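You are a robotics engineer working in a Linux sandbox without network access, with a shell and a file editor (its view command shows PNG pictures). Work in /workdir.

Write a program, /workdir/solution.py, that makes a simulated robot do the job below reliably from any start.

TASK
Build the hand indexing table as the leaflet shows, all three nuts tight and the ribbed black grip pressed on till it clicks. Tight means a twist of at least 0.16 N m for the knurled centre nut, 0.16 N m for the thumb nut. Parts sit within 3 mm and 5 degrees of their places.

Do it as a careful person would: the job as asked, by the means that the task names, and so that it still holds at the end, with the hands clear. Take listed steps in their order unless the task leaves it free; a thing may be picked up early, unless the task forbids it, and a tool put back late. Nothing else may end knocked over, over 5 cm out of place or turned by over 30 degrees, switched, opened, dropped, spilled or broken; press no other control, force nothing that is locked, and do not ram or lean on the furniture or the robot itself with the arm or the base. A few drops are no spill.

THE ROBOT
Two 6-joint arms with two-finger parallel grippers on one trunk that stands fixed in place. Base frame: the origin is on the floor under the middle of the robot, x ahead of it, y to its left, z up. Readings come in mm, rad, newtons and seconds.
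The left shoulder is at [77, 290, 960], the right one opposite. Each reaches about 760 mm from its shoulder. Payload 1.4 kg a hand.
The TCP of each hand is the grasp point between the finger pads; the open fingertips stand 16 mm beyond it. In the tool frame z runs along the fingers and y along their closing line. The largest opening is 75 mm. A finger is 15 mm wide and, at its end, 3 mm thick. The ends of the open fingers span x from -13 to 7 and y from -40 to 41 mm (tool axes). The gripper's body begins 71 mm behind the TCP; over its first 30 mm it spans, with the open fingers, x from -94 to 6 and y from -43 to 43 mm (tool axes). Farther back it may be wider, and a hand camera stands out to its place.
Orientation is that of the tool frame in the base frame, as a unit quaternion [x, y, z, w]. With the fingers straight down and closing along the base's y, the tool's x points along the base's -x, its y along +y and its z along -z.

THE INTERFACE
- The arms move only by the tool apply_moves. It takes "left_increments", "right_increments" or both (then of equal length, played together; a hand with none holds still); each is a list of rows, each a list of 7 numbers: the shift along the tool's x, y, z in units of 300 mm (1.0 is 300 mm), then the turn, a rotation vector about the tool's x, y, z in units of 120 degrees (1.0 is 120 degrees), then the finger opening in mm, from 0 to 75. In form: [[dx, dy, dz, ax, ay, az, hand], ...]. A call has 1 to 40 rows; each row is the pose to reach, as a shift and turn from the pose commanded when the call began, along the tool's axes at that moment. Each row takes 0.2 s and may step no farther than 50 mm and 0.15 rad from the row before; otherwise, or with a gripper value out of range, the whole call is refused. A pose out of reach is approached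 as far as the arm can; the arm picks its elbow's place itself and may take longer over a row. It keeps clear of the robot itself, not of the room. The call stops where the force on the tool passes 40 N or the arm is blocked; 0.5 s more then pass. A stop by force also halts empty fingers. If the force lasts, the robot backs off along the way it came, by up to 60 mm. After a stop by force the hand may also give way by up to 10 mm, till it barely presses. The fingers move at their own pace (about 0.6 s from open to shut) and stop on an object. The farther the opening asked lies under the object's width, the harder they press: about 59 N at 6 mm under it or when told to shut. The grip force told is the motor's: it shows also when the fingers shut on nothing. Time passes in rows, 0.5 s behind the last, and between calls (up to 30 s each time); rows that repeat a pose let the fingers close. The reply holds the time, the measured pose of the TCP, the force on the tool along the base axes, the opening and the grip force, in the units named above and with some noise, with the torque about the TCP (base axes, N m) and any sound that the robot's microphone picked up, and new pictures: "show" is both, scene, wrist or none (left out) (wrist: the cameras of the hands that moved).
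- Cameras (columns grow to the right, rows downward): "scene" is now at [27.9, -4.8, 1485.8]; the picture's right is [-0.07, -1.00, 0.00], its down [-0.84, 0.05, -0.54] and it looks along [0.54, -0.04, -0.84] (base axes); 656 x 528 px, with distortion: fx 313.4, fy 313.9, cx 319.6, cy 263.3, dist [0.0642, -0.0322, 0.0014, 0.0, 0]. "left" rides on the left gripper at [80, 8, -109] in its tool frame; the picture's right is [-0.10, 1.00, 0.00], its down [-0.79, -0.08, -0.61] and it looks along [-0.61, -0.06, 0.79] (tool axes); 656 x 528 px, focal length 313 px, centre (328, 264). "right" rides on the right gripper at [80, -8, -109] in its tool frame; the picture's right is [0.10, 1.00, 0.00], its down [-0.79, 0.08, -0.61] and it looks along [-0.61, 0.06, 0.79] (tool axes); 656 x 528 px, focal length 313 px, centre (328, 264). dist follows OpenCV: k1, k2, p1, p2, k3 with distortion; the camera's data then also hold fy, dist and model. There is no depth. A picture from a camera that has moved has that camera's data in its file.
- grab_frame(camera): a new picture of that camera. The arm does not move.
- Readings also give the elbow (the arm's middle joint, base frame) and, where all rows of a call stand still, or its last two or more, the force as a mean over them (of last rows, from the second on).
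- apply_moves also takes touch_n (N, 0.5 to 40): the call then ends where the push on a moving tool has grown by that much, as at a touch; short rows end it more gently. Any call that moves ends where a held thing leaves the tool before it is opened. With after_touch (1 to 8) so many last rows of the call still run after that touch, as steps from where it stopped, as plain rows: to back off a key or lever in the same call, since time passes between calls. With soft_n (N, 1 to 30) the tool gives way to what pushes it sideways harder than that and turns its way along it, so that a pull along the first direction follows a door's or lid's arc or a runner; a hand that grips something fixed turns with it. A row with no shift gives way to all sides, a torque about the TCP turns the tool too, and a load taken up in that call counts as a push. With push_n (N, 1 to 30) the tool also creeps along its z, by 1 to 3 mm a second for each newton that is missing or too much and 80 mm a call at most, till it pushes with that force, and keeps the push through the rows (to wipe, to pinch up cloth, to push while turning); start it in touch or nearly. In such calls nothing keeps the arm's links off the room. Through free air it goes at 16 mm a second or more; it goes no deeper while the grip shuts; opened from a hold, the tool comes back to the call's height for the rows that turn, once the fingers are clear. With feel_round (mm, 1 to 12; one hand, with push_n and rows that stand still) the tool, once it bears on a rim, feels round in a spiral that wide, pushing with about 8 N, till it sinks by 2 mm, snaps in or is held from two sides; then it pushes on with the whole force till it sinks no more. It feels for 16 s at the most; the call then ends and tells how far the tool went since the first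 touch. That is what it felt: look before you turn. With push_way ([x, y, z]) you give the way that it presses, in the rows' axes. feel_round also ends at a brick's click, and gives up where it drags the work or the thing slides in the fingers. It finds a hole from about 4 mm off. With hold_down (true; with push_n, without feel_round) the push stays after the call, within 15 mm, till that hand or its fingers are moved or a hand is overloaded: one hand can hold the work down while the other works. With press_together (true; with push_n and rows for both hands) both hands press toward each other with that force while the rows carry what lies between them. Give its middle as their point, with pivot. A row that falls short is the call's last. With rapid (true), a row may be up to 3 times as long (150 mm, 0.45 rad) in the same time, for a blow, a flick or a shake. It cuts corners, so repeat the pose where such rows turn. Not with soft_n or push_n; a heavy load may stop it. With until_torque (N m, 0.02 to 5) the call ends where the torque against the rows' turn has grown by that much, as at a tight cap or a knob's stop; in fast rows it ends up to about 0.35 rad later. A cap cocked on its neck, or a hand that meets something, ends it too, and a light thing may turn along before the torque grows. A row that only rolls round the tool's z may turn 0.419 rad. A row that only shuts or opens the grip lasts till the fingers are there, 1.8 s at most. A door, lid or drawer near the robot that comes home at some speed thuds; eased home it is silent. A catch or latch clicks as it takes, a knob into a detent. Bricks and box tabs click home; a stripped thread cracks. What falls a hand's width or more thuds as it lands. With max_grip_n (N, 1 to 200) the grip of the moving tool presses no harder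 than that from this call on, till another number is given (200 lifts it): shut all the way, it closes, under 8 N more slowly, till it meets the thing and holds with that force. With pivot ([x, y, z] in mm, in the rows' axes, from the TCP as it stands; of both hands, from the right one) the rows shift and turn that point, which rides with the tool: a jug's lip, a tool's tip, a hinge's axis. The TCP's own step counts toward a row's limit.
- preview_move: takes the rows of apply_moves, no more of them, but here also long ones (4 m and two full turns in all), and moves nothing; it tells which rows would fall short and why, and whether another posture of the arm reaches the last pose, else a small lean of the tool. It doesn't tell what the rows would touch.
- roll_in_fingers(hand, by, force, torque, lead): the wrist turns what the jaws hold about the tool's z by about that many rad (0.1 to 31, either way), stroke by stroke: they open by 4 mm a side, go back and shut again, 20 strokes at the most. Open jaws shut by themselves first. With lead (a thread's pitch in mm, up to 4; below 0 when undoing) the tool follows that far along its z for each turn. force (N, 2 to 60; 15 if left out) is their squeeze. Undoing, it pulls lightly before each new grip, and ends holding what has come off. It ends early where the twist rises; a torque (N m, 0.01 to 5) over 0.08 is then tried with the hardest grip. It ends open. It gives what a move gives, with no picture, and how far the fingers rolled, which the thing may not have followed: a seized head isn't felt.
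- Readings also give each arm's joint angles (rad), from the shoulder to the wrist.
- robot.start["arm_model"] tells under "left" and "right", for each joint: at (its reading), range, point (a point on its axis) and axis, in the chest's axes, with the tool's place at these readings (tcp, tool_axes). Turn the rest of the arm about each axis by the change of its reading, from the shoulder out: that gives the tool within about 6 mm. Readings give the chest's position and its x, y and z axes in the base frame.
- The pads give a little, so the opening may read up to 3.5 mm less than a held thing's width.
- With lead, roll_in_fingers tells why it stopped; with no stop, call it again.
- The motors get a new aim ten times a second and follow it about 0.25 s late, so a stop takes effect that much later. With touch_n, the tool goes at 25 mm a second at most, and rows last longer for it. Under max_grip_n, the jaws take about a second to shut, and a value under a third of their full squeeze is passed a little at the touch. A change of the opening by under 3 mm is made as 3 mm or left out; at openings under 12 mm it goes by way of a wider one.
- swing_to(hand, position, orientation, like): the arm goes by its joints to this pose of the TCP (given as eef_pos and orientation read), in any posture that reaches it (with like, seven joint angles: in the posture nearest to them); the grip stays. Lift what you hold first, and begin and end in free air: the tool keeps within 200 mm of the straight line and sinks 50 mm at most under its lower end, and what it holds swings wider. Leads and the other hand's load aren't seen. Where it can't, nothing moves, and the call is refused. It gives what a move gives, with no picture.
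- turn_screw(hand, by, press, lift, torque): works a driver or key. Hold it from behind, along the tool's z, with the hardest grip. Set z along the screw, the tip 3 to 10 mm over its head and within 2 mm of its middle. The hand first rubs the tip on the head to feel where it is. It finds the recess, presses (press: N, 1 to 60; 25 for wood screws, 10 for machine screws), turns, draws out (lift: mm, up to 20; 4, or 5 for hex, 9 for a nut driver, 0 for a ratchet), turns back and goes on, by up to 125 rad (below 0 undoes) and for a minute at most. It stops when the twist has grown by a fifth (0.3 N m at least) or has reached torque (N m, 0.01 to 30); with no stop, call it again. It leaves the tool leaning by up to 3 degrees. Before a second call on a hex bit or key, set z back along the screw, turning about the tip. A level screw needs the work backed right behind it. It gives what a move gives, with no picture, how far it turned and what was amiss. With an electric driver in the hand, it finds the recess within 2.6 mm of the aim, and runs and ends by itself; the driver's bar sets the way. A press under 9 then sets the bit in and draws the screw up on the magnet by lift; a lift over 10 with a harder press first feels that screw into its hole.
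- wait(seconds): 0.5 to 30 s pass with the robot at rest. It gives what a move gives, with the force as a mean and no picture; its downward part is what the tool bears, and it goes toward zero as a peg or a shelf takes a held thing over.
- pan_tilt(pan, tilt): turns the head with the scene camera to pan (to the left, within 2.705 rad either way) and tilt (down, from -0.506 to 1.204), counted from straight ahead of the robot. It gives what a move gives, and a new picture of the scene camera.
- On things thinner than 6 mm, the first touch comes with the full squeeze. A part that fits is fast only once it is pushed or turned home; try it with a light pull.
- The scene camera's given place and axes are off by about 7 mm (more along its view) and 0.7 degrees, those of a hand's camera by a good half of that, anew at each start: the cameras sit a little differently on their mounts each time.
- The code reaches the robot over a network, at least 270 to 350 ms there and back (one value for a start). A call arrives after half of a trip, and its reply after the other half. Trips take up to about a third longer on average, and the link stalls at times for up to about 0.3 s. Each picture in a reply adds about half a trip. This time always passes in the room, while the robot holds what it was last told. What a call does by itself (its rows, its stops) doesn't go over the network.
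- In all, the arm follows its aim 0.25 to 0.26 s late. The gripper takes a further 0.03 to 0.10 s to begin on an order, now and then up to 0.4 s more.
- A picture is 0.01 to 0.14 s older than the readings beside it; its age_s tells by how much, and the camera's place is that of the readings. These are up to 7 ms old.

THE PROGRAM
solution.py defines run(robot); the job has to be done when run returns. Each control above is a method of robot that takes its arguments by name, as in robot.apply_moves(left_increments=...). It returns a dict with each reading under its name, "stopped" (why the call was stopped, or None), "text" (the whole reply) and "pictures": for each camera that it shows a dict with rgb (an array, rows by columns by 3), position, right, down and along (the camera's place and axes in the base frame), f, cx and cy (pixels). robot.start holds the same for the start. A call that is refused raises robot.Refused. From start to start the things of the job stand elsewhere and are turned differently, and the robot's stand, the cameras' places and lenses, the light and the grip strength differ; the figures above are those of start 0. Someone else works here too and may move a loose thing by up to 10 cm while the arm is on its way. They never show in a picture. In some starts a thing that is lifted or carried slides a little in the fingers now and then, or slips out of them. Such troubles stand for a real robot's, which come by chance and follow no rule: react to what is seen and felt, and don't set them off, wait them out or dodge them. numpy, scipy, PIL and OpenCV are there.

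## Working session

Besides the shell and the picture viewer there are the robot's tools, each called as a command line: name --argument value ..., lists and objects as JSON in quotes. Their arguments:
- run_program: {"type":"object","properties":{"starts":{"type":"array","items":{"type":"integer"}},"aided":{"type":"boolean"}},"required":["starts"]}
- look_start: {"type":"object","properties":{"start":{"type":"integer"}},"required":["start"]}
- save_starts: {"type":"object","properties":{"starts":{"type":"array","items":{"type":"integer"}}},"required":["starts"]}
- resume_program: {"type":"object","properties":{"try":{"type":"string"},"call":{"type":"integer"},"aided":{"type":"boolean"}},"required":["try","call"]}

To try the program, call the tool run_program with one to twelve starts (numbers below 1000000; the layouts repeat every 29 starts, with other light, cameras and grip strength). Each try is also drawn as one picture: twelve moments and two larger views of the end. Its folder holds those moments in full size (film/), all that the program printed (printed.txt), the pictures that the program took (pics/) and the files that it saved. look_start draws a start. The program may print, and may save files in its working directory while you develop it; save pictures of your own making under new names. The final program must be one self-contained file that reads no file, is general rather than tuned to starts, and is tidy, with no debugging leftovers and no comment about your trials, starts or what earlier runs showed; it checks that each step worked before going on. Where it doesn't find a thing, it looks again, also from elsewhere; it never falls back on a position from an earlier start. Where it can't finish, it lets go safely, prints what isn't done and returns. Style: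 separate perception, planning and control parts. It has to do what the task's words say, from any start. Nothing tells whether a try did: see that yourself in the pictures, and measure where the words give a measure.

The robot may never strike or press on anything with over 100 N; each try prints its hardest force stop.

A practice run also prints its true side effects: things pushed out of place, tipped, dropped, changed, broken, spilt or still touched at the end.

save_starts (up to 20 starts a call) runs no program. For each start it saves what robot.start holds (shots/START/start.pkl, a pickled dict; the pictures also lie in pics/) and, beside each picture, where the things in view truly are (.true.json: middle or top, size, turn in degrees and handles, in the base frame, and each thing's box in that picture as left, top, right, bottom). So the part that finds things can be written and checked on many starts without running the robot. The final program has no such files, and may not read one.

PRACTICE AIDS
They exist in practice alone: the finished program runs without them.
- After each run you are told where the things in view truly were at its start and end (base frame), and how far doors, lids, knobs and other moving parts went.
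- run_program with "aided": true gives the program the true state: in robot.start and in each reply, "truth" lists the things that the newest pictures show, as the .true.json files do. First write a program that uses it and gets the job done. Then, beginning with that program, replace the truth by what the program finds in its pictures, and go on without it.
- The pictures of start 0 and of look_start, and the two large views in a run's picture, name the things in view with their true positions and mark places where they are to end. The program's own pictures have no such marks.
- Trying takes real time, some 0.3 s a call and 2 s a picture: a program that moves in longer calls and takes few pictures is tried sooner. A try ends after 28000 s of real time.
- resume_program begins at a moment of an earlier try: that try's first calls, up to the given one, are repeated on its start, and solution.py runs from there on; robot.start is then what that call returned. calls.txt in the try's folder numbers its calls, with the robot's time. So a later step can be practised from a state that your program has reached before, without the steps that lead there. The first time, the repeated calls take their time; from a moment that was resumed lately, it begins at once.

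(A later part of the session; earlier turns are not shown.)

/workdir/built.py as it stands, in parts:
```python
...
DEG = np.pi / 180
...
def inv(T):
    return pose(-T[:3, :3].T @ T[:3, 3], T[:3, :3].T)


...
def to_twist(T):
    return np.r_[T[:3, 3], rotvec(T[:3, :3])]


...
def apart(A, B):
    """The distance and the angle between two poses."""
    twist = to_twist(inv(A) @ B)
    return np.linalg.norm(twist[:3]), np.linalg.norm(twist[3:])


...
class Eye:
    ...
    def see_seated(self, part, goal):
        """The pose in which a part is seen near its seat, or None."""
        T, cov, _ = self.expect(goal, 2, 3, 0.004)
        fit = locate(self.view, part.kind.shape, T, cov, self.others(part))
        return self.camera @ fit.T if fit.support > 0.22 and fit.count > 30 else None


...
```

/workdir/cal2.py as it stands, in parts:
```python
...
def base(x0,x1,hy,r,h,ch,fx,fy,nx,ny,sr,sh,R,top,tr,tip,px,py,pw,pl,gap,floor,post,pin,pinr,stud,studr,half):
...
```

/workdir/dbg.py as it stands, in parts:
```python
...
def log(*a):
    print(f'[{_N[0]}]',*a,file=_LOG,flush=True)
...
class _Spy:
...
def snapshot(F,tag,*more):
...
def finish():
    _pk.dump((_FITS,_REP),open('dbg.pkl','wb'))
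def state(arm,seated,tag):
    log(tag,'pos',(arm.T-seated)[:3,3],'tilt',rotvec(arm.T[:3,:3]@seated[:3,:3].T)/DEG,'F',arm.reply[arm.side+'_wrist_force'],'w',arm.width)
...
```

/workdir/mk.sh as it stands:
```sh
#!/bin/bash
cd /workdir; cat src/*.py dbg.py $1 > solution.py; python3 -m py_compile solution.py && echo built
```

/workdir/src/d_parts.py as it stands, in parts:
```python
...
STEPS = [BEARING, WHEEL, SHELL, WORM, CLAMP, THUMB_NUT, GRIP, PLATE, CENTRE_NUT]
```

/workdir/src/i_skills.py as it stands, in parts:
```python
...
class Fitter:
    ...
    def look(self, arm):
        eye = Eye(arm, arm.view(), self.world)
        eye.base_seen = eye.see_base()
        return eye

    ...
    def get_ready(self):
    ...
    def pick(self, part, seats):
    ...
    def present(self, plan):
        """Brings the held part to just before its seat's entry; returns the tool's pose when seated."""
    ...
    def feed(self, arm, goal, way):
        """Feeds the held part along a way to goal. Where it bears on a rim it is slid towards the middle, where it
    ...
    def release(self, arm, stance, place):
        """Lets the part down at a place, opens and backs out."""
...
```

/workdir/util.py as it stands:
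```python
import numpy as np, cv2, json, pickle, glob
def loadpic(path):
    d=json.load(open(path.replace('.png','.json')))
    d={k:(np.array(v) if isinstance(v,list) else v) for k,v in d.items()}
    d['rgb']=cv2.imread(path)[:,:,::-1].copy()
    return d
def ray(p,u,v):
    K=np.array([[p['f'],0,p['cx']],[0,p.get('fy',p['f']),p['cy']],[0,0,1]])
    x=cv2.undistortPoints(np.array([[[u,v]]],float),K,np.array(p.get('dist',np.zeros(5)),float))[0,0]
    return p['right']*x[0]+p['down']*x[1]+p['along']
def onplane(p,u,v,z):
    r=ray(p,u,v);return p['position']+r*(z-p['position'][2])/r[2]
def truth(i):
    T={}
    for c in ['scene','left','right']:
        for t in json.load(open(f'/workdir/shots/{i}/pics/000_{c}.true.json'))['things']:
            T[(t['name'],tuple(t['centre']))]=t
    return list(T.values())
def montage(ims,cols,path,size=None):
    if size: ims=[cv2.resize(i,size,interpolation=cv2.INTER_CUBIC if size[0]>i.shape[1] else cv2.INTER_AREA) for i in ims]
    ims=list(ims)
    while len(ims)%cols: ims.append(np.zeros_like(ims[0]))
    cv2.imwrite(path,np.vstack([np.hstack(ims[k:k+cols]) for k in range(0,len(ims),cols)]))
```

```bash
cd /workdir; cat runs/019_start3/log.txt | grep -v see_ | cut -c1-200
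```

```text
[93]   settle r err [-0.  -0.7 -0.5] extra weight 0.47 w 42.9
[100]   settle r err [-0.9  0.4 -2.4] extra weight 0.33 w 22.0
[102]   settle r err [-0.4  0.1  4. ] extra weight -0.57 w 22.0
[102] presented pos [-0.41  0.1  23.99] tilt [ 0.19 -0.37 -0.04] F [-0.7, -1.4, 0.5] w 22.0
[103]   settle r err [-0.2 -0.1 -2.2] extra weight 0.14 w 22.0
[104] OFF (1.5, 0) pos [ 1.36 -0.81 11.95] tilt [-0.16  0.32  0.04] F [-0.3, -0.2, 2.6] w 22.0
[106]    feed 0 depth 13.1 aside [-0.5  0.1  0. ] f 0.50 F [1.7, 0.5, 5.0]
[107]    feed 1 depth 5.7 aside [-1.8  1.9  0. ] f 0.50 F [2.1, 2.4, -1.0]
[109]    feed 0 depth 0.3 aside [ 0.2 -0.2  0. ] f 0.50 F [-1.5, -1.6, 2.1]
[109] took 11
[110] up pos [ 3.66  0.21 28.66] tilt [ 0.49 -0.58 -0.12] F [2.1, 2.3, -1.5] w 22.0
[111]   settle r err [1.  0.4 3. ] extra weight -0.38 w 22.0
[112] OFF (0, 1.5) pos [-0.79  0.55 12.82] tilt [0.02 0.1  0.07] F [-2.0, -3.0, 4.6] w 22.0
[114]    feed 0 depth 13.1 aside [ 0.6 -0.   0. ] f 0.50 F [0.6, -2.8, 6.5]
[115]    feed 1 depth 2.5 aside [0.  1.1 0. ] f 0.50 F [-1.5, -1.2, -1.6]
[117]    feed 0 depth 0.5 aside [0.6 0.3 0. ] f 0.50 F [-0.6, -0.1, 1.6]
[117] took 10
[118] up pos [ 1.32  0.54 22.79] tilt [ 0.11  0.05 -0.01] F [-0.1, -0.8, -1.2] w 22.0
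[119]   settle r err [ 0.7  1.  -2.7] extra weight -0.22 w 22.0
[120] OFF (2.5, 1) pos [ 2.85  2.18 15.96] tilt [ 0.44 -0.42  0.02] F [0.6, 0.9, 4.7] w 22.0
[122]    feed 0 depth 15.6 aside [-3.2 -2.8  0. ] f 0.50 F [-2.0, -3.2, 3.6]
[123]    feed 1 depth 11.2 aside [-0.4  2.   0. ] f 0.50 F [-2.9, -1.6, -0.8]
[125]    feed 0 depth 0.2 aside [0.3 0.2 0. ] f 0.50 F [-1.3, -2.1, 2.3]
[125] took 7
[126] up pos [ 0.62 -0.82 27.83] tilt [-0.48  0.26 -0.38] F [-1.9, -1.1, -0.5] w 22.0
[127]   settle r err [-0.2 -2.5  1.5] extra weight -0.28 w 22.0
[128] OFF (-2, -2) pos [-3.87 -2.62 15.77] tilt [-0.2   0.26  0.22] F [0.7, 0.1, 5.9] w 22.0
[130]    feed 0 depth 13.1 aside [-0.2 -0.4  0. ] f 0.50 F [-2.4, -1.6, 2.6]
[131]    feed 1 depth 5.4 aside [-0.4  0.8  0. ] f 0.50 F [0.2, -0.1, -0.4]
[133]    feed 0 depth 0.3 aside [0.2 0.  0. ] f 0.50 F [0.0, -0.6, 3.5]
[133] took 10
[134] up pos [ 0.62  0.35 23.33] tilt [ 0.05 -0.29  0.07] F [-0.5, -0.2, -1.1] w 22.0
[135]   settle r err [-1.8  0.4 -4.1] extra weight 0.48 w 22.0
[136] OFF (1.5, -1.5) pos [ 1.73 -1.41 12.18] tilt [ 0.04 -0.05  0.18] F [1.6, 2.2, 0.3] w 22.0
[138]    feed 0 depth 0.2 aside [0.  0.1 0. ] f 0.50 F [1.3, 1.5, 1.6]
[138] took 2
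[139] up pos [ 1.6   0.01 26.26] tilt [ 0.03 -0.27 -0.07] F [0.3, -0.1, -1.5] w 22.0
[140]   settle r err [ 0.6 -0.2  0.4] extra weight 0.08 w 22.0
[141] OFF (-2.5, 0) pos [-3.18  0.53 12.97] tilt [ 0.14 -0.17  0.06] F [0.1, 0.5, 2.8] w 22.0
[143]    feed 0 depth 13.1 aside [ 1.7 -0.4  0. ] f 0.50 F [-0.9, -2.6, 3.3]
[145]    feed 1 depth 12.5 aside [-0.2  0.2  0. ] f 0.59 F [-0.5, -1.5, -0.1]
[147]    feed 2 depth 10.5 aside [0.7 0.3 0. ] f 0.66 F [0.4, -1.1, -0.1]
[148]    feed 3 depth 5.9 aside [-1.4  1.2  0. ] f 0.66 F [-1.8, -1.1, 0.3]
[150]    feed 0 depth 0.2 aside [0.2 0.  0. ] f 0.66 F [2.6, 1.9, 1.9]
[150] took 12
[151] up pos [ 2.37  0.99 28.2 ] tilt [ 0.26 -0.57 -0.18] F [0.9, 1.6, -0.9] w 22.0
[152]   settle r err [0.7 0.5 4.8] extra weight -0.72 w 22.0
[153] OFF (0, -2.5) pos [-0.27 -0.49 12.67] tilt [ 0.37 -0.11 -0.17] F [0.5, -0.2, 4.3] w 22.0
[155]    feed 0 depth 12.9 aside [ 0.5 -0.2  0. ] f 0.50 F [-1.3, -1.2, 5.7]
[157]    feed 1 depth 13.0 aside [0.7 0.1 0. ] f 0.71 F [-0.3, -2.9, 1.6]
[159]    feed 2 depth 13.1 aside [ 0.6 -0.1  0. ] f 0.91 F [0.1, 1.0, 2.0]
[160]    feed 3 depth 2.7 aside [0.3 0.2 0. ] f 0.91 F [2.6, 1.8, 0.1]
[162]    feed 0 depth 0.2 aside [0.3 0.3 0. ] f 0.91 F [1.2, -0.2, 3.2]
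[162] took 20
[163] up pos [ 0.72  0.85 22.74] tilt [ 0.39 -0.44 -0.24] F [1.7, 0.3, -0.7] w 22.0
```

```bash
cd /workdir; cat > x6.py <<'EOF'
def fit_plain(F,part,seats):
    W=F.world;kind=part.kind
    plan=F.pick(part,seats[kind]);arm=plan.arm
    log('==',kind.name,arm.side,'lean',np.arccos(min(1,-plan.place.T[2,2]))/DEG,'w',arm.width,'t',arm.reply['time'])
    seats[kind]=[s for s in seats[kind] if apart(W.base@s,plan.goal)[0]>5]
    seated=F.present(plan);state(arm,seated,'presented')
    F.feed(arm,plan.goal,kind.way)
    log('held at',to_twist(inv(W.base)@arm.T@arm.load.T)[:3])
    F.release(arm,plan.place,plan.goal)
    T=F.look(arm).see_seated(part,plan.goal);log('seen',None if T is None else to_twist(inv(plan.goal)@T)*[1,1,1,57,57,57])
    part.fitted=True;snapshot(F,kind.name)
def run(robot):
    robot=_Spy(robot)
    try:
        F=Fitter(robot);W=F.world;F.get_ready();snapshot(F,'ready')
        seats={k:list(k.seats) for k in STEPS}
        for part in W.parts[:7]:
            fit_plain(F,part,seats)
    except Exception:
        import traceback;print(traceback.format_exc()[-300:]);log(traceback.format_exc()[-300:])
    finish()
EOF
./mk.sh x6.py
```

```text
built
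```

run_program --starts '[1,2,3,10]'

```text
start 1: the program ran to its end; ended at 532 s after 240 calls; force stops 0; side effects: wt cap0 is still touched; picture: runs/020_start1/film.png
truly, at the start (base frame, mm): thrust bearing middle [374.0, 125.0, 748.0], turned -33.0 degrees; worm wheel middle [278.0, -12.0, 755.0], turned -58.0 degrees; slotted face plate middle [362.0, 237.0, 753.0], turned -163.0 degrees; worm shaft middle [428.0, -205.0, 760.0], turned -2.0 degrees; half shell middle [348.0, -231.0, 748.0], turned 173.0 degrees; saddle clamp middle [536.0, 77.0, 748.0], turned 54.0 degrees; half shell middle [532.0, 135.0, 748.0], turned 7.0 degrees; saddle clamp middle [631.0, -267.0, 748.0], turned -96.0 degrees; thumb nut middle [312.0, -367.0, 747.0], turned 25.0 degrees; thumb nut middle [525.0, -50.0, 747.0], turned 118.0 degrees; knurled centre nut middle [296.0, -191.0, 747.0], turned 86.0 degrees; ribbed hand grip middle [416.0, -331.0, 764.0], turned -110.0 degrees; worm holder middle [429.0, -195.0, 751.0], turned -95.0 degrees; knob holder middle [415.0, -332.0, 744.0], turned -110.0 degrees; sample gear middle [355.0, -488.0, 749.0], turned -90.0 degrees; hand table leaflet middle [727.0, 47.0, 873.0], turned -95.0 degrees
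truly, at the end (base frame, mm): worm wheel middle [455.0, -27.0, 786.0], turned -81.0 degrees; slotted face plate middle [362.0, 237.0, 753.0], turned -163.0 degrees; worm shaft middle [411.0, -36.0, 777.0], turned 180.0 degrees; half shell middle [411.0, -71.0, 769.0], turned 90.0 degrees; saddle clamp middle [411.0, -71.0, 786.0], turned 89.0 degrees; half shell middle [411.0, 17.0, 769.0], turned 90.0 degrees; saddle clamp middle [631.0, -267.0, 748.0], turned -96.0 degrees; thumb nut middle [312.0, -367.0, 747.0], turned 25.0 degrees; thumb nut middle [525.0, -50.0, 747.0], turned 118.0 degrees; knurled centre nut middle [296.0, -191.0, 747.0], turned 86.0 degrees; ribbed hand grip middle [416.0, -331.0, 764.0], turned -110.0 degrees; worm holder middle [431.0, -194.0, 751.0], turned -96.0 degrees; knob holder middle [415.0, -332.0, 744.0], turned -110.0 degrees; sample gear middle [355.0, -488.0, 749.0], turned -90.0 degrees; brown sample mailer left inner wall middle [350.0, -587.0, 741.0], turned to 0.0 degrees (shut 90.0, open 0.0); brown sample mailer left wall top middle [350.0, -620.0, 741.0], turned to 0.0 degrees (shut 90.0, open 0.0)
truly, parts that move: brown sample mailer left front ear turns from 90 (shut) to 0 (open) degrees: -0 at the start, -0 to -0 on the way, -0 at the end; brown sample mailer left inner wall turns from 90 (shut) to 0 (open) degrees: 0 at the start, 0 to 0 on the way, 0 at the end; brown sample mailer left wall top turns from 90 (shut) to 0 (open) degrees: 0 at the start, 0 to 0 on the way, 0 at the end
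, line 1509, in fit_plain
    F.feed(arm,plan.goal,kind.way)
    ~~~~~~^^^^^^^^^^^^^^^^^^^^^^^^
  File "solution.py", line 1410, in feed
    raise Trouble(f"the {arm.load.part.kind.name} stays {offset()[0]:.0f} mm short of its seat")
<run_path>.Trouble: the saddle clamp stays 4 mm short of its seat

start 2: the program ran to its end; ended at 226 s after 100 calls; force stops 0; side effects: none; picture: runs/020_start2/film.png
truly, at the start (base frame, mm): thrust bearing middle [322.0, 98.0, 748.0], turned 166.0 degrees; worm wheel middle [466.0, 272.0, 755.0], turned -34.0 degrees; slotted face plate middle [531.0, 394.0, 753.0], turned -162.0 degrees; worm shaft middle [449.0, -6.0, 760.0], turned 4.0 degrees; half shell middle [593.0, 33.0, 748.0], turned -178.0 degrees; saddle clamp middle [558.0, -90.0, 748.0], turned 172.0 degrees; half shell middle [332.0, -183.0, 748.0], turned 87.0 degrees; saddle clamp middle [340.0, 237.0, 748.0], turned -140.0 degrees; thumb nut middle [323.0, -110.0, 747.0], turned -38.0 degrees; thumb nut middle [538.0, 173.0, 747.0], turned -80.0 degrees; knurled centre nut middle [365.0, 387.0, 747.0], turned 20.0 degrees; ribbed hand grip middle [502.0, -192.0, 764.0], turned -78.0 degrees; worm holder middle [449.0, 4.0, 751.0], turned -89.0 degrees; knob holder middle [503.0, -193.0, 744.0], turned -78.0 degrees; sample gear middle [355.0, -338.0, 749.0], turned -90.0 degrees
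truly, at the end (base frame, mm): worm wheel middle [455.0, 123.0, 786.0], turned -50.0 degrees; worm shaft middle [449.0, -6.0, 760.0], turned 4.0 degrees; half shell middle [593.0, 33.0, 748.0], turned -178.0 degrees; saddle clamp middle [558.0, -90.0, 748.0], turned 172.0 degrees; half shell middle [332.0, -183.0, 748.0], turned 87.0 degrees; saddle clamp middle [340.0, 237.0, 748.0], turned -140.0 degrees; thumb nut middle [323.0, -110.0, 747.0], turned -38.0 degrees; thumb nut middle [538.0, 173.0, 747.0], turned -80.0 degrees; knurled centre nut middle [365.0, 387.0, 747.0], turned 20.0 degrees; ribbed hand grip middle [502.0, -192.0, 764.0], turned -78.0 degrees; worm holder middle [449.0, 4.0, 751.0], turned -89.0 degrees; brown sample mailer left front ear middle [264.0, -513.0, 741.0], turned to -0.0 degrees (shut 90.0, open 0.0); brown sample mailer left inner wall middle [350.0, -437.0, 741.0], turned to 0.0 degrees (shut 90.0, open 0.0); brown sample mailer left wall top middle [350.0, -470.0, 741.0], turned to 0.0 degrees (shut 90.0, open 0.0); brown sample mailer left outer wall middle [350.0, -504.0, 741.0], turned to -0.0 degrees (shut 90.0, open 0.0); hand table leaflet middle [741.0, 146.0, 873.0], turned -84.0 degrees
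truly, parts that move: brown sample mailer left front ear turns from 90 (shut) to 0 (open) degrees: -0 at the start, -0 to -0 on the way, -0 at the end; brown sample mailer left inner wall turns from 90 (shut) to 0 (open) degrees: 0 at the start, 0 to 0 on the way, 0 at the end; brown sample mailer left wall top turns from 90 (shut) to 0 (open) degrees: 0 at the start, 0 to 0 on the way, 0 at the end; brown sample mailer left outer wall turns from 90 (shut) to 0 (open) degrees: -0 at the start, -0 to -0 on the way, -0 at the end
ine 1505, in fit_plain
    plan=F.pick(part,seats[kind]);arm=plan.arm
  File "solution.py", line 1323, in pick
    plan = self.plan(part, seats, self.arms)
  File "solution.py", line 1319, in plan
    raise Trouble(f"no way to take the {kind.name}")
<run_path>.Trouble: no way to take the half shell

start 3: the program ran to its end; ended at 415 s after 193 calls; force stops 0; side effects: wt worm is still touched; picture: runs/020_start3/film.png
truly, at the start (base frame, mm): thrust bearing middle [381.0, 408.0, 748.0], turned 166.0 degrees; worm wheel middle [290.0, 348.0, 755.0], turned 17.0 degrees; slotted face plate middle [515.0, 369.0, 753.0], turned -77.0 degrees; worm shaft middle [577.0, 8.0, 760.0], turned 0.0 degrees; half shell middle [251.0, -103.0, 748.0], turned 118.0 degrees; saddle clamp middle [351.0, 245.0, 748.0], turned 74.0 degrees; half shell middle [378.0, -204.0, 748.0], turned 101.0 degrees; saddle clamp middle [285.0, 135.0, 748.0], turned -34.0 degrees; thumb nut middle [546.0, -95.0, 747.0], turned 89.0 degrees; thumb nut middle [256.0, 56.0, 747.0], turned 81.0 degrees; knurled centre nut middle [439.0, 40.0, 747.0], turned 153.0 degrees; ribbed hand grip middle [469.0, -88.0, 764.0], turned -53.0 degrees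; knob holder middle [470.0, -88.0, 744.0], turned -53.0 degrees; sample gear middle [355.0, -338.0, 749.0], turned -90.0 degrees; worm holder middle [577.0, 18.0, 751.0], turned -93.0 degrees
truly, at the end (base frame, mm): worm wheel middle [455.0, 123.0, 786.0], turned -16.0 degrees; worm shaft middle [412.0, 112.0, 777.0], turned 179.0 degrees; half shell middle [411.0, 167.0, 769.0], turned -90.0 degrees; saddle clamp middle [351.0, 245.0, 748.0], turned 74.0 degrees; half shell middle [412.0, 79.0, 769.0], turned 90.0 degrees; saddle clamp middle [285.0, 135.0, 748.0], turned -34.0 degrees; thumb nut middle [546.0, -95.0, 747.0], turned 89.0 degrees; thumb nut middle [256.0, 56.0, 747.0], turned 81.0 degrees; knurled centre nut middle [439.0, 40.0, 747.0], turned 153.0 degrees; ribbed hand grip middle [469.0, -88.0, 764.0], turned -53.0 degrees; knob holder middle [470.0, -88.0, 744.0], turned -53.0 degrees; worm holder middle [577.0, 18.0, 751.0], turned -93.0 degrees; brown sample mailer left front ear middle [264.0, -513.0, 741.0], turned to -0.0 degrees (shut 90.0, open 0.0); brown sample mailer left inner wall middle [350.0, -437.0, 741.0], turned to 0.0 degrees (shut 90.0, open 0.0); brown sample mailer left wall top middle [350.0, -470.0, 741.0], turned to 0.0 degrees (shut 90.0, open 0.0); brown sample mailer left outer wall middle [350.0, -504.0, 741.0], turned to -0.0 degrees (shut 90.0, open 0.0)
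truly, parts that move: brown sample mailer left inner wall turns from 90 (shut) to 0 (open) degrees: 0 at the start, 0 to 0 on the way, 0 at the end; brown sample mailer left wall top turns from 90 (shut) to 0 (open) degrees: 0 at the start, 0 to 0 on the way, 0 at the end; brown sample mailer left outer wall turns from 90 (shut) to 0 (open) degrees: -0 at the start, -0 to -0 on the way, -0 at the end; brown sample mailer left front ear turns from 90 (shut) to 0 (open) degrees: -0 at the start, -0 to -0 on the way, -0 at the end
y", line 1509, in fit_plain
    F.feed(arm,plan.goal,kind.way)
    ~~~~~~^^^^^^^^^^^^^^^^^^^^^^^^
  File "solution.py", line 1410, in feed
    raise Trouble(f"the {arm.load.part.kind.name} stays {offset()[0]:.0f} mm short of its seat")
<run_path>.Trouble: the worm shaft stays 2 mm short of its seat

start 10: the program ran to its end; ended at 492 s after 231 calls; force stops 0; side effects: wt cap1 is still touched; picture: runs/020_start10/film.png
truly, at the start (base frame, mm): thrust bearing middle [408.0, 47.0, 748.0], turned 69.0 degrees; worm wheel middle [649.0, 157.0, 755.0], turned -143.0 degrees; slotted face plate middle [519.0, 304.0, 753.0], turned 62.0 degrees; worm shaft middle [640.0, -208.0, 760.0], turned -2.0 degrees; half shell middle [532.0, -132.0, 748.0], turned -130.0 degrees; saddle clamp middle [446.0, -81.0, 748.0], turned 21.0 degrees; half shell middle [482.0, -279.0, 748.0], turned 67.0 degrees; saddle clamp middle [475.0, 121.0, 748.0], turned 151.0 degrees; thumb nut middle [393.0, -95.0, 747.0], turned -175.0 degrees; thumb nut middle [493.0, -70.0, 747.0], turned -134.0 degrees; knurled centre nut middle [564.0, 181.0, 747.0], turned 129.0 degrees; ribbed hand grip middle [563.0, -213.0, 764.0], turned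 -98.0 degrees; sample gear middle [455.0, -438.0, 749.0], turned -90.0 degrees; knob holder middle [563.0, -214.0, 744.0], turned -98.0 degrees; worm holder middle [641.0, -198.0, 751.0], turned -94.0 degrees; brown sample mailer left inner wall middle [450.0, -537.0, 741.0], turned to 0.0 degrees (shut 90.0, open 0.0)
truly, at the end (base frame, mm): thrust bearing middle [555.0, 23.0, 762.0], turned 84.0 degrees; worm wheel middle [555.0, 23.0, 786.0], turned -162.0 degrees; slotted face plate middle [519.0, 304.0, 753.0], turned 62.0 degrees; worm shaft middle [512.0, 14.0, 777.0], turned -180.0 degrees; half shell middle [512.0, -21.0, 769.0], turned -90.0 degrees; saddle clamp middle [446.0, -81.0, 748.0], turned 21.0 degrees; half shell middle [511.0, 67.0, 769.0], turned 90.0 degrees; saddle clamp middle [511.0, 67.0, 786.0], turned 89.0 degrees; thumb nut middle [393.0, -95.0, 747.0], turned -175.0 degrees; thumb nut middle [493.0, -70.0, 747.0], turned -134.0 degrees; knurled centre nut middle [564.0, 181.0, 747.0], turned 129.0 degrees; ribbed hand grip middle [563.0, -213.0, 764.0], turned -98.0 degrees; knob holder middle [563.0, -214.0, 744.0], turned -98.0 degrees; worm holder middle [644.0, -198.0, 751.0], turned -94.0 degrees; sample gear middle [455.0, -438.0, 749.0], turned -90.0 degrees; brown sample mailer left front ear middle [364.0, -613.0, 741.0], turned to -0.0 degrees (shut 90.0, open 0.0)
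truly, parts that move: brown sample mailer left inner wall turns from 90 (shut) to 0 (open) degrees: 0 at the start, 0 to 0 on the way, 0 at the end; brown sample mailer left front ear turns from 90 (shut) to 0 (open) degrees: -0 at the start, -0 to -0 on the way, -0 at the end; brown sample mailer left wall top turns from 90 (shut) to 0 (open) degrees: 0 at the start, 0 to 0 on the way, 0 at the end
, line 1509, in fit_plain
    F.feed(arm,plan.goal,kind.way)
    ~~~~~~^^^^^^^^^^^^^^^^^^^^^^^^
  File "solution.py", line 1410, in feed
    raise Trouble(f"the {arm.load.part.kind.name} stays {offset()[0]:.0f} mm short of its seat")
<run_path>.Trouble: the saddle clamp stays 4 mm short of its seat
```

```bash
cd /workdir; for r in runs/020_*; do echo $r; grep -v "see_\|settle" $r/log.txt | cut -c1-130 | grep -v "feed 0.*f 0.50"; done
```

```text
runs/020_start1
[25] snapshot ready
[32] == thrust bearing left lean 20.000000000000032 w 47.3 t 91.8
[36] presented pos [-0.83 -0.6  80.44] tilt [ 0.26 -0.58 -0.05] F [2.0, -1.2, -1.1] w 47.3
[41]    feed 1 depth 67.0 aside [-1.9 -2.5  0. ] f 0.20 F [-1.4, 0.5, -0.3]
[42]    feed 2 depth 60.7 aside [-1.1 -0.8  0. ] f 0.20 F [1.7, -0.9, -2.0]
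[44]    feed 0 depth 58.8 aside [-1.  -0.9  0. ] f 0.20 F [1.8, 0.4, 2.5]
[46]    feed 1 depth 58.8 aside [-1. -1.  0.] f 0.53 F [-0.8, 0.9, 0.3]
[48]    feed 2 depth 59.0 aside [-1.1 -1.   0. ] f 0.87 F [2.1, 0.6, -0.7]
[50]    feed 3 depth 58.5 aside [-1.  -1.1  0. ] f 1.22 F [0.0, 1.3, -1.3]
[52]    feed 4 depth 58.5 aside [-1.  -1.1  0. ] f 1.56 F [1.2, 1.0, -1.1]
[53]    feed 5 depth 55.7 aside [-2.5 -2.6  0. ] f 1.56 F [0.2, 0.3, 0.8]
[55]    feed 0 depth 56.7 aside [-0.6 -0.3  0. ] f 1.56 F [0.9, 1.6, 1.9]
[56]    feed 1 depth 54.1 aside [ 0.5 -0.5  0. ] f 1.56 F [4.2, 0.3, -0.9]
[58]    feed 0 depth 52.4 aside [-0.4 -0.2  0. ] f 1.56 F [0.5, 0.8, 3.9]
[59]    feed 1 depth 45.2 aside [-0.6 -2.3  0. ] f 1.56 F [1.4, -1.4, -1.4]
[60]    feed 0 depth 28.7 aside [-1.3 -2.6  0. ] f 1.56 F [-3.2, 2.6, -0.7]
[61]    feed 0 depth 16.6 aside [-0.5 -0.3  0. ] f 1.56 F [0.1, -0.2, -0.9]
[62]    feed 0 depth 3.7 aside [-0.6 -0.8  0. ] f 1.56 F [-1.5, 0.8, -1.1]
[64]    feed 0 depth -0.5 aside [-0.4 -0.3  0. ] f 1.56 F [-2.3, 1.6, 0.2]
[64] held at [ 0.43  0.29 13.49]
[69] seen [-0.06 -0.12 -0.62 -0.33  1.21 -0.04]
[69] snapshot thrust bearing
[80] == worm wheel right lean 5.000000000000064 w 34.8 t 191.9
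[85] presented pos [ 0.03  0.67 64.52] tilt [-0.09 -0.1   0.42] F [0.3, 0.7, -4.6] w 34.8
[91]    feed 1 depth 18.1 aside [0.9 0.1 0. ] f 0.50 F [-1.5, -0.2, -3.7]
[94] held at [-0.03  0.02 31.17]
[99] seen [ 0.13  0.69 -1.58 -0.05 -0.1   0.34]
[99] snapshot worm wheel
[107] == half shell right lean 10.000000000000012 w 22.3 t 251.1
[111] presented pos [ 0.38  0.51 20.78] tilt [ 0.54 -0.42  0.26] F [0.2, 0.0, 0.0] w 22.3
[115]    feed 1 depth 13.5 aside [ 1.  -0.1  0. ] f 0.78 F [-0.9, -0.6, 1.5]
[117]    feed 2 depth 13.4 aside [ 0.7 -0.2  0. ] f 1.00 F [-1.2, -0.1, 2.3]
[119]    feed 3 depth 13.3 aside [ 0.6 -0.2  0. ] f 1.21 F [-0.9, -0.4, 2.5]
[121]    feed 4 depth 13.5 aside [ 0.8 -0.1  0. ] f 1.45 F [-0.8, 0.8, 1.7]
[122]    feed 5 depth 6.7 aside [ 1. -0.  0.] f 1.45 F [-0.6, 0.2, -0.6]
[124]    feed 0 depth 0.1 aside [-0.2 -0.2  0. ] f 1.45 F [-0.4, 0.0, 4.4]
[124] held at [-43.36 -43.77  20.85]
[129] seen [ 0.84  0.34 -0.75  0.87 -0.42  0.13]
[129] snapshot half shell
[139] == half shell left lean 10.000000000000012 w 22.3 t 317.9
[144] presented pos [ 0.12  0.01 21.91] tilt [-0.13  0.03  0.08] F [-1.3, 1.5, -0.8] w 22.3
[149]    feed 1 depth 12.8 aside [-1.  -0.1  0. ] f 0.77 F [-0.5, 0.8, 2.9]
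[151]    feed 2 depth 12.6 aside [2.5 0.  0. ] f 0.51 F [0.6, 0.4, 0.3]
[153]    feed 3 depth 12.5 aside [2.1 0.3 0. ] f 0.86 F [-0.9, 0.5, 0.7]
[155]    feed 4 depth 12.7 aside [ 0.1 -0.1  0. ] f 0.99 F [0.1, -1.0, 2.2]
[157]    feed 5 depth 12.4 aside [ 1.2 -0.2  0. ] f 1.25 F [-0.6, 0.1, 2.9]
[158]    feed 6 depth 9.5 aside [-1.5 -0.1  0. ] f 1.25 F [0.3, -0.4, 0.0]
[160]    feed 0 depth -0.4 aside [-0.3 -0.5  0. ] f 1.25 F [0.3, 0.1, 4.2]
[160] held at [-43.25  44.49  20.35]
[165] seen [-0.65 -0.16 -0.87  0.37  0.71 -0.67]
[165] snapshot half shell
[174] == worm shaft right lean 12.477060126116154 w 9.3 t 394.3
[179] presented pos [ 0.9   1.43 12.28] tilt [-0.04 -0.23  0.07] F [-0.2, -0.3, -1.4] w 9.3
[183] held at [-44.26   0.12  36.38]
[188] seen [-0.38 -0.62 -0.7  -1.67 -0.67 -0.47]
[188] snapshot worm shaft
[200] == saddle clamp left lean 10.000000000000012 w 47.6 t 455.4
[205] presented pos [ 0.53  0.71 27.89] tilt [ 0.02  0.   -0.09] F [-1.9, 1.1, -0.8] w 47.6
[210]    feed 1 depth 2.4 aside [ 0.1 -1.3  0. ] f 0.82 F [-2.4, 0.8, 2.7]
[212]    feed 2 depth 2.5 aside [-0.2 -1.4  0. ] f 1.14 F [-1.8, 1.7, 3.6]
[214]    feed 3 depth 2.8 aside [-0.2 -1.5  0. ] f 1.49 F [-2.0, 2.1, 1.4]
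[216]    feed 4 depth 3.1 aside [-0.3 -1.7  0. ] f 1.84 F [0.3, 2.9, 2.7]
[218]    feed 5 depth 3.3 aside [-0.5 -2.   0. ] f 2.19 F [-0.8, 1.8, 4.4]
[220]    feed 6 depth 3.6 aside [-0.2 -1.9  0. ] f 2.54 F [-1.1, 3.0, 2.7]
[222]    feed 7 depth 3.6 aside [-0.2 -1.8  0. ] f 2.89 F [0.1, 4.3, 1.7]
[224]    feed 8 depth 3.7 aside [-0.3 -1.9  0. ] f 3.00 F [0.3, 2.3, 3.6]
[226]    feed 9 depth 3.8 aside [-0.2 -1.9  0. ] f 3.00 F [-0.6, 5.3, 2.1]
[228]    feed 10 depth 3.5 aside [-0.4 -1.9  0. ] f 3.00 F [-2.3, 1.6, 3.4]
[230]    feed 11 depth 3.7 aside [-0.3 -1.8  0. ] f 3.00 F [-0.5, 3.9, 2.8]
[232]    feed 12 depth 3.8 aside [-0.3 -1.9  0. ] f 3.00 F [-1.6, 5.2, 1.4]
[234]    feed 13 depth 3.7 aside [-0.3 -1.9  0. ] f 3.00 F [-1.2, 4.9, 1.5]
[236]    feed 14 depth 3.7 aside [-0.3 -1.9  0. ] f 3.00 F [-0.6, 3.2, 1.6]
[238]    feed 15 depth 3.5 aside [-0.4 -1.9  0. ] f 3.00 F [-1.3, 0.6, 3.3]
[240]    feed 16 depth 3.8 aside [-0.2 -1.9  0. ] f 3.00 F [-0.8, 4.7, 2.4]
[240] , line 1509, in fit_plain
    F.feed(arm,plan.goal,kind.way)
    ~~~~~~^^^^^^^^^^^^^^^^^^^^^^^^
  File "solution.py", line 1410, in feed
    raise Trouble(f"the {arm.load.part.kind.name} stays {offset()[0]:.0f} mm short of its seat")
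<run_path>.Trouble: the saddle clamp stays 4 mm short of its seat

runs/020_start10
[25] snapshot ready
[33] == thrust bearing left lean 25.000000000000004 w 47.2 t 91.1
[38] presented pos [ 2.4  -0.79 83.71] tilt [-0.24 -0.28  0.04] F [1.0, -0.5, -1.9] w 47.0
[46] held at [ 0.44 -0.09 13.64]
[51] seen [ 0.28  0.28 -0.69 -0.31 -0.66  0.13]
[51] snapshot thrust bearing
[60] == worm wheel left lean 30.000000000000004 w 35.9 t 143.3
[65] presented pos [-1.71 -0.57 65.19] tilt [ 0.17  0.25 -0.34] F [-2.9, 0.9, -3.9] w 35.9
[71] held at [-0.07  0.07 31.09]
[76] seen [ 0.21 -0.13 -0.65  0.13  0.19  1.94]
[76] snapshot worm wheel
[86] == half shell right lean 9.999999999999975 w 22.4 t 197.9
[90] presented pos [ 0.96  0.11 20.27] tilt [ 0.36 -0.26  0.36] F [-0.4, -0.6, -0.3] w 22.4
[93]    feed 1 depth 5.7 aside [-0.3  1.   0. ] f 0.50 F [3.5, 3.2, 1.0]
[95] held at [-43.67 -44.03  21.  ]
[100] seen [-0.8  -0.11 -0.8  -0.31  0.69 -0.65]
[100] snapshot half shell
[107] == half shell right lean 24.99999999999999 w 22.4 t 242.8
[112] presented pos [-0.68  1.19 16.94] tilt [-0.39 -0.19  0.14] F [-0.9, -1.1, -0.3] w 22.1
[115]    feed 1 depth 4.0 aside [1.7 1.  0. ] f 0.50 F [0.0, 0.3, -2.0]
[117] held at [-43.59  43.87  20.77]
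[122] seen [-2.38 -0.17 -1.95 -0.43  1.09 -0.94]
[122] snapshot half shell
[131] == worm shaft right lean 35.53134776280421 w 11.1 t 297.1
[136] presented pos [-1.37  0.67  9.43] tilt [0.19 0.18 0.24] F [-0.1, -0.9, -2.3] w 11.1
[140]    feed 1 depth 2.3 aside [0.7 7.5 0. ] f 0.50 F [0.8, 0.5, 0.7]
[142]    feed 2 depth 2.3 aside [-0.2  6.3  0. ] f 0.85 F [-3.6, -1.8, 2.0]
[144]    feed 3 depth 2.4 aside [-0.   6.7  0. ] f 1.20 F [-4.3, -3.3, 6.7]
[146]    feed 4 depth 2.3 aside [0.3 6.5 0. ] f 1.55 F [-5.9, -4.0, 8.3]
[148]    feed 5 depth 2.4 aside [-0.1  6.8  0. ] f 1.90 F [-4.4, -3.1, 5.4]
[150]    feed 6 depth 2.4 aside [0.  6.7 0. ] f 2.25 F [-6.1, -4.7, 7.7]
[152]    feed 7 depth 2.4 aside [0.1 6.9 0. ] f 2.60 F [-5.1, -6.3, 6.9]
[154]    feed 8 depth 2.5 aside [0.1 7.  0. ] f 2.95 F [-2.5, -4.9, 4.8]
[156]    feed 9 depth 2.4 aside [-0.   6.9  0. ] f 3.00 F [-3.3, -4.7, 6.0]
[158]    feed 10 depth 2.1 aside [-0.1  6.8  0. ] f 3.00 F [-4.3, -2.1, 5.3]
[160]    feed 11 depth 2.4 aside [-0.1  6.6  0. ] f 3.00 F [-6.8, -6.3, 7.8]
[162]    feed 12 depth 2.3 aside [0.3 6.1 0. ] f 3.00 F [-4.4, -6.7, 6.8]
[164]    feed 13 depth 2.1 aside [0.4 4.8 0. ] f 3.00 F [-3.4, -4.9, 5.7]
[166]    feed 14 depth 1.9 aside [0.  5.2 0. ] f 3.00 F [-2.1, -5.4, 3.4]
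[168]    feed 15 depth 1.8 aside [0.1 5.9 0. ] f 3.00 F [-0.7, -0.3, 2.1]
[170]    feed 0 depth 2.0 aside [0.1 5.5 0. ] f 3.00 F [-7.2, -5.2, 9.6]
[172]    feed 1 depth 1.9 aside [0.2 4.7 0. ] f 3.00 F [-5.5, -5.8, 5.5]
[174]    feed 2 depth 1.5 aside [0.4 4.1 0. ] f 3.00 F [-3.7, -6.7, 6.5]
[176]    feed 3 depth 1.4 aside [0.2 3.4 0. ] f 3.00 F [-3.3, -4.6, 5.0]
[176] held at [-43.83  -3.42  38.01]
[181] seen [-1.97 -3.28  2.39 -0.73  1.26 -0.52]
[181] snapshot worm shaft
[189] == saddle clamp left lean 20.00000000000001 w 47.5 t 412.5
[194] presented pos [ 0.85 -1.74 27.98] tilt [ 0.1  -0.2  -0.06] F [0.5, -0.1, 0.2] w 47.5
[201]    feed 1 depth 2.7 aside [-0.1 -1.2  0. ] f 0.80 F [-2.1, 1.0, 2.5]
[203]    feed 2 depth 2.8 aside [-0.1 -1.4  0. ] f 1.13 F [0.2, 1.3, 3.0]
[205]    feed 3 depth 2.8 aside [-0.1 -1.4  0. ] f 1.47 F [-1.1, 1.9, 3.2]
[207]    feed 4 depth 2.8 aside [-0.1 -1.3  0. ] f 1.78 F [-1.6, 1.8, 2.4]
[209]    feed 5 depth 3.1 aside [-0.1 -1.7  0. ] f 2.13 F [0.8, -1.0, 3.2]
[211]    feed 6 depth 3.3 aside [-0.3 -1.8  0. ] f 2.48 F [-3.4, 2.4, 3.8]
[213]    feed 7 depth 3.4 aside [-0.3 -1.9  0. ] f 2.83 F [-1.2, 2.4, 3.1]
[215]    feed 8 depth 3.6 aside [-0.3 -2.1  0. ] f 3.00 F [-0.3, 1.9, 1.5]
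[217]    feed 9 depth 3.7 aside [-0.3 -2.2  0. ] f 3.00 F [-2.0, 1.6, 2.5]
[219]    feed 10 depth 3.3 aside [-0.4 -2.2  0. ] f 3.00 F [-0.7, 0.2, 5.6]
[221]    feed 11 depth 3.6 aside [-0.4 -2.6  0. ] f 3.00 F [0.4, 1.2, 4.2]
[223]    feed 12 depth 3.5 aside [-0.4 -2.8  0. ] f 3.00 F [-2.0, 2.0, 2.0]
[225]    feed 13 depth 3.6 aside [-0.4 -2.9  0. ] f 3.00 F [1.0, 2.1, 3.4]
[227]    feed 14 depth 3.6 aside [-0.5 -3.   0. ] f 3.00 F [-0.7, 2.2, 2.0]
[229]    feed 15 depth 3.4 aside [-0.6 -3.5  0. ] f 3.00 F [-1.9, 0.2, 5.2]
[231]    feed 16 depth 3.7 aside [-0.5 -3.6  0. ] f 3.00 F [0.6, 1.1, 3.8]
[231] , line 1509, in fit_plain
    F.feed(arm,plan.goal,kind.way)
    ~~~~~~^^^^^^^^^^^^^^^^^^^^^^^^
  File "solution.py", line 1410, in feed
    raise Trouble(f"the {arm.load.part.kind.name} stays {offset()[0]:.0f} mm short of its seat")
<run_path>.Trouble: the saddle clamp stays 4 mm short of its seat

runs/020_start2
[27] snapshot ready
[35] == thrust bearing left lean 20.000000000000032 w 46.8 t 93.9
[40] presented pos [ 0.47 -1.36 83.31] tilt [0.01 0.08 0.06] F [2.5, -0.5, -1.6] w 46.8
[44]    feed 1 depth 63.6 aside [-0.9 -1.8  0. ] f 0.50 F [-0.9, 0.2, -1.5]
[48]    feed 1 depth 56.2 aside [-0.8 -0.8  0. ] f 0.79 F [-1.0, 0.1, -0.1]
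[50]    feed 2 depth 56.0 aside [-0.8 -0.8  0. ] f 1.08 F [0.1, 0.7, -0.7]
[52]    feed 3 depth 55.9 aside [-0.8 -0.8  0. ] f 1.36 F [1.2, 1.0, -0.4]
[54]    feed 4 depth 55.8 aside [-0.7 -0.8  0. ] f 1.64 F [-0.2, 0.4, 0.4]
[55]    feed 5 depth 45.2 aside [-1.9 -3.   0. ] f 1.64 F [-1.0, -1.0, -2.9]
[56]    feed 0 depth 31.5 aside [-1.3 -1.3  0. ] f 1.64 F [1.1, -0.1, -1.7]
[57]    feed 0 depth 19.5 aside [-1.8 -1.6  0. ] f 1.64 F [-0.4, 0.4, -1.3]
[58]    feed 0 depth 9.1 aside [-1.6 -1.1  0. ] f 1.64 F [0.3, 0.4, -0.6]
[60]    feed 0 depth 9.2 aside [-0.6 -0.5  0. ] f 1.64 F [-1.7, 0.3, 1.7]
[62]    feed 1 depth 9.5 aside [-0.4 -0.4  0. ] f 1.84 F [2.6, 0.4, -0.2]
[63]    feed 2 depth 6.0 aside [-0.2  0.   0. ] f 1.84 F [2.3, 1.0, -1.8]
[65]    feed 0 depth -0.2 aside [-0.4 -0.2  0. ] f 1.84 F [-2.6, 0.3, -0.8]
[65] held at [ 0.37  0.18 13.8 ]
[70] seen [-0.07 -0.46  0.09 -0.08  0.43 -0.1 ]
[70] snapshot thrust bearing
[79] == worm wheel left lean 4.999999999999992 w 34.8 t 179.1
[84] presented pos [-0.43  0.48 63.8 ] tilt [-0.04  0.07 -0.09] F [-0.8, -0.1, -4.6] w 34.6
[89]    feed 1 depth 29.1 aside [ 0.3 -0.2  0. ] f 0.50 F [-1.4, 1.8, -3.4]
[95]    feed 1 depth -0.2 aside [ 0.2 -0.2  0. ] f 0.50 F [-1.1, 1.1, -3.1]
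[95] held at [-0.16  0.23 30.79]
[100] seen [ 0.45  0.1  -1.11 -0.22  0.   -0.32]
[100] snapshot worm wheel
[100] ine 1505, in fit_plain
    plan=F.pick(part,seats[kind]);arm=plan.arm
  File "solution.py", line 1323, in pick
    plan = self.plan(part, seats, self.arms)
  File "solution.py", line 1319, in plan
    raise Trouble(f"no way to take the {kind.name}")
<run_path>.Trouble: no way to take the half shell

runs/020_start3
[25] snapshot ready
[33] == thrust bearing left lean 20.000000000000032 w 46.4 t 89.9
[38] presented pos [-0.94 -1.5  82.69] tilt [-0.21  0.05  0.11] F [-1.6, 1.6, -1.5] w 46.4
[43]    feed 1 depth 53.2 aside [0.1 2.7 0. ] f 0.50 F [0.5, 0.2, -0.4]
[46]    feed 1 depth 46.0 aside [0.5 2.3 0. ] f 0.50 F [1.3, 0.9, -2.2]
[51] held at [ 0.31  0.15 15.11]
[56] seen [ 0.17 -0.05  0.69  0.18  0.01  0.17]
[56] snapshot thrust bearing
[65] == worm wheel left lean 4.999999999999918 w 35.3 t 162.2
[70] presented pos [ 0.19 -0.5  69.21] tilt [-0.37 -0.29 -0.12] F [1.9, -1.5, -4.9] w 35.0
[76] held at [-0.    0.21 30.72]
[81] seen [-0.46  0.47 -0.03  1.6   1.62 -0.47]
[81] snapshot worm wheel
[91] == half shell right lean 9.999999999999975 w 22.0 t 213.0
[96] presented pos [-2.09 -1.31 17.2 ] tilt [-0.37  0.18  0.13] F [1.7, 3.0, -0.9] w 22.0
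[99]    feed 1 depth 9.3 aside [0.4 0.1 0. ] f 0.50 F [-0.4, -1.0, -1.4]
[101] held at [-43.51 -43.69  20.97]
[106] seen [ 1.36  0.11 -1.54  0.28 -1.32  0.67]
[106] snapshot half shell
[118] == half shell left lean 9.999999999999975 w 22.0 t 270.1
[123] presented pos [ 1.37  0.54 20.56] tilt [-0.25 -0.41  0.04] F [2.0, -1.4, -0.8] w 22.0
[127]    feed 1 depth 13.3 aside [0.7 0.2 0. ] f 0.72 F [-1.1, 0.6, 1.5]
[129]    feed 2 depth 13.2 aside [-2.1  0.2  0. ] f 0.55 F [-0.5, -0.4, 0.6]
[131]    feed 3 depth 13.4 aside [ 1.1 -0.2  0. ] f 0.51 F [1.0, -0.7, 2.1]
[133]    feed 4 depth 13.3 aside [-1.9  0.3  0. ] f 0.34 F [-0.4, 0.5, 1.6]
[135]    feed 5 depth 13.5 aside [0.2 0.2 0. ] f 0.43 F [-1.2, -0.3, 2.0]
[137]    feed 6 depth 13.6 aside [0.3 0.2 0. ] f 0.60 F [0.7, -0.3, 1.9]
[138]    feed 7 depth 8.9 aside [1.7 0.6 0. ] f 0.60 F [0.2, -0.2, -0.6]
[140]    feed 0 depth 0.6 aside [0.9 0.  0. ] f 0.60 F [-0.1, 0.0, 5.6]
[140] held at [-44.5   44.    21.33]
[145] seen [-0.67 -0.04 -0.87  0.44  1.07 -0.54]
[145] snapshot half shell
[152] == worm shaft left lean 17.963860129831385 w 11.0 t 342.7
[157] presented pos [ 2.24 -0.74 12.3 ] tilt [0.06 0.13 0.02] F [-0.1, 0.9, -2.1] w 11.0
[163]    feed 1 depth 3.0 aside [ 0.1 -1.8  0. ] f 0.85 F [-0.4, 0.1, -0.2]
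[165]    feed 2 depth 2.5 aside [ 0.3 -1.   0. ] f 1.12 F [0.5, 0.7, -0.6]
[167]    feed 3 depth 2.4 aside [ 0.2 -1.   0. ] f 1.38 F [-0.2, 1.4, -1.0]
[169]    feed 4 depth 2.3 aside [ 0.2 -0.9  0. ] f 1.65 F [-0.4, -0.5, -0.2]
[171]    feed 5 depth 2.6 aside [ 0.8 -0.9  0. ] f 1.92 F [-1.2, 1.4, 0.1]
[173]    feed 6 depth 2.2 aside [ 0.3 -1.   0. ] f 2.18 F [-0.7, -0.7, 0.6]
[175]    feed 7 depth 1.8 aside [ 0.1 -1.   0. ] f 2.44 F [-0.5, 1.6, 0.3]
[177]    feed 8 depth 2.1 aside [ 0.2 -1.3  0. ] f 2.76 F [1.1, 2.8, 1.3]
[179]    feed 9 depth 2.1 aside [ 0.2 -1.3  0. ] f 3.00 F [-0.4, 2.6, 2.1]
[181]    feed 10 depth 2.5 aside [ 0.6 -0.6  0. ] f 3.00 F [-0.8, 1.5, 2.3]
[183]    feed 11 depth 2.1 aside [-0.2 -1.   0. ] f 3.00 F [-1.8, 0.6, -0.2]
[185]    feed 12 depth 2.4 aside [ 0.3 -1.3  0. ] f 3.00 F [-0.4, 1.6, -0.8]
[187]    feed 13 depth 2.3 aside [ 0.1 -1.5  0. ] f 3.00 F [-0.8, 3.2, 0.3]
[189]    feed 14 depth 2.2 aside [ 0.1 -1.5  0. ] f 3.00 F [-0.2, 3.3, 0.3]
[191]    feed 15 depth 2.6 aside [ 0.8 -1.4  0. ] f 3.00 F [-2.1, 1.6, 3.0]
[193]    feed 16 depth 2.2 aside [ 0.1 -1.5  0. ] f 3.00 F [-1.1, 3.5, 0.2]
[193] y", line 1509, in fit_plain
    F.feed(arm,plan.goal,kind.way)
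    ~~~~~~^^^^^^^^^^^^^^^^^^^^^^^^
  File "solution.py", line 1410, in feed
    raise Trouble(f"the {arm.load.part.kind.name} stays {offset()[0]:.0f} mm short of its seat")
<run_path>.Trouble: the worm shaft stays 2 mm short of its seat
```

```bash
cd /workdir; python3 - <<'EOF'
import cv2,glob
from util import montage
fs=[glob.glob(f'runs/020_start{s}/o{n:04d}_load.jpg')[0] for s,n in [(1,204),(1,210),(1,240),(10,135),(10,140),(10,176),(3,156),(3,163),(3,193)] if glob.glob(f'runs/020_start{s}/o{n:04d}_load.jpg')]
print(fs)
montage([cv2.imread(f) for f in fs],3,'m.png')
EOF
grep see_load runs/020_start10/log.txt | sed -n 14,26p | cut -c1-150; grep see_load runs/020_start1/log.txt | tail -21 | head -8| cut -c1-150
```

```text
['runs/020_start1/o0204_load.jpg', 'runs/020_start1/o0210_load.jpg', 'runs/020_start1/o0240_load.jpg', 'runs/020_start10/o0135_load.jpg', 'runs/020_start10/o0140_load.jpg', 'runs/020_start10/o0176_load.jpg', 'runs/020_start3/o0156_load.jpg', 'runs/020_start3/o0163_load.jpg', 'runs/020_start3/o0193_load.jpg']
[117] see_load right half shell ok sup [0.57 0.58] n 89 d [-3.04  0.21 -1.56  0.84  1.02 -2.24] cam moved [0. 0. 0.] 0.1s
[133] see_load right worm shaft ok sup [0.24 0.27] n 179 d [ 2.44 -0.45 -2.65 -1.48 -0.02 -1.53] cam moved [0. 0. 0.] 0.1s
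[135] see_load right worm shaft ok sup [0.29 0.31] n 197 d [ 2.99  4.76 -2.07  0.64  0.04 -0.12] cam moved [0. 0. 0.] 0.1s
[138] see_load right worm shaft ok sup [0.37 0.37] n 171 d [ 0.15 -1.46 -1.11 -1.52 -0.02 -0.55] cam moved [0. 0. 0.] 0.1s
[140] see_load right worm shaft ok sup [0.35 0.43] n 167 d [-1.3  -5.79  1.28 -1.99 -0.18 -1.44] cam moved [0. 0. 0.] 0.1s
[142] see_load right worm shaft ok sup [0.39 0.39] n 173 d [ 0.37 -1.03  0.12 -0.36 -0.16 -0.71] cam moved [0. 0. 0.] 0.1s
[144] see_load right worm shaft ok sup [0.44 0.44] n 168 d [ 0.17 -0.37 -0.34 -0.47 -0.03 -0.28] cam moved [0. 0. 0.] 0.1s
[146] see_load right worm shaft ok sup [0.4  0.38] n 167 d [ 0.01  0.23 -0.57 -0.46  0.    0.01] cam moved [0. 0. 0.] 0.1s
[148] see_load right worm shaft ok sup [0.42 0.4 ] n 165 d [ 0.52 -0.2  -0.36 -0.43  0.01 -0.49] cam moved [0. 0. 0.] 0.1s
[150] see_load right worm shaft ok sup [0.42 0.41] n 166 d [ 0.35 -0.16 -0.46 -0.44  0.04 -0.43] cam moved [0. 0. 0.] 0.1s
[152] see_load right worm shaft ok sup [0.41 0.39] n 166 d [ 0.01 -0.06 -0.09 -0.1   0.02 -0.03] cam moved [0. 0. 0.] 0.1s
[154] see_load right worm shaft ok sup [0.41 0.39] n 165 d [ 0.05 -0.05 -0.   -0.01  0.01 -0.06] cam moved [0. 0. 0.] 0.1s
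[156] see_load right worm shaft ok sup [0.41 0.41] n 165 d [ 0.13  0.09 -0.11 -0.08  0.02 -0.06] cam moved [0. 0. 0.] 0.1s
[181] see_load right worm shaft ok sup [0.38 0.38] n 97 d [-0.61 -0.15  0.8   1.58  0.01  0.23] cam moved [0. 0. 0.] 0.1s
[183] see_load right worm shaft ok sup [0.34 0.36] n 89 d [-1.88 -4.3   6.03 -0.72  0.08  0.19] cam moved [0. 0. 0.] 0.1s
[202] see_load left saddle clamp ok sup [0.74 0.75] n 187 d [-0.21 -1.68  3.81  0.82  0.6   0.11] cam moved [0. 0. 0.] 0.1s
[204] see_load left saddle clamp ok sup [0.75 0.75] n 187 d [-0.03 -0.22  0.3   0.08  0.09  0.16] cam moved [0. 0. 0.] 0.1s
[208] see_load left saddle clamp ok sup [0.68 0.68] n 170 d [-0.14 -0.36  0.36  0.05  1.23  1.2 ] cam moved [0. 0. 0.] 0.1s
[210] see_load left saddle clamp ok sup [0.65 0.66] n 174 d [-0.24 -0.62  0.5  -0.29  1.47  1.42] cam moved [0. 0. 0.] 0.1s
[212] see_load left saddle clamp ok sup [0.66 0.66] n 173 d [-0.39 -0.53  0.46 -0.17  1.45  1.51] cam moved [0. 0. 0.] 0.1s
[214] see_load left saddle clamp ok sup [0.66 0.67] n 175 d [-0.31 -0.59  0.53 -0.11  1.38  1.49] cam moved [0. 0. 0.] 0.1s
```

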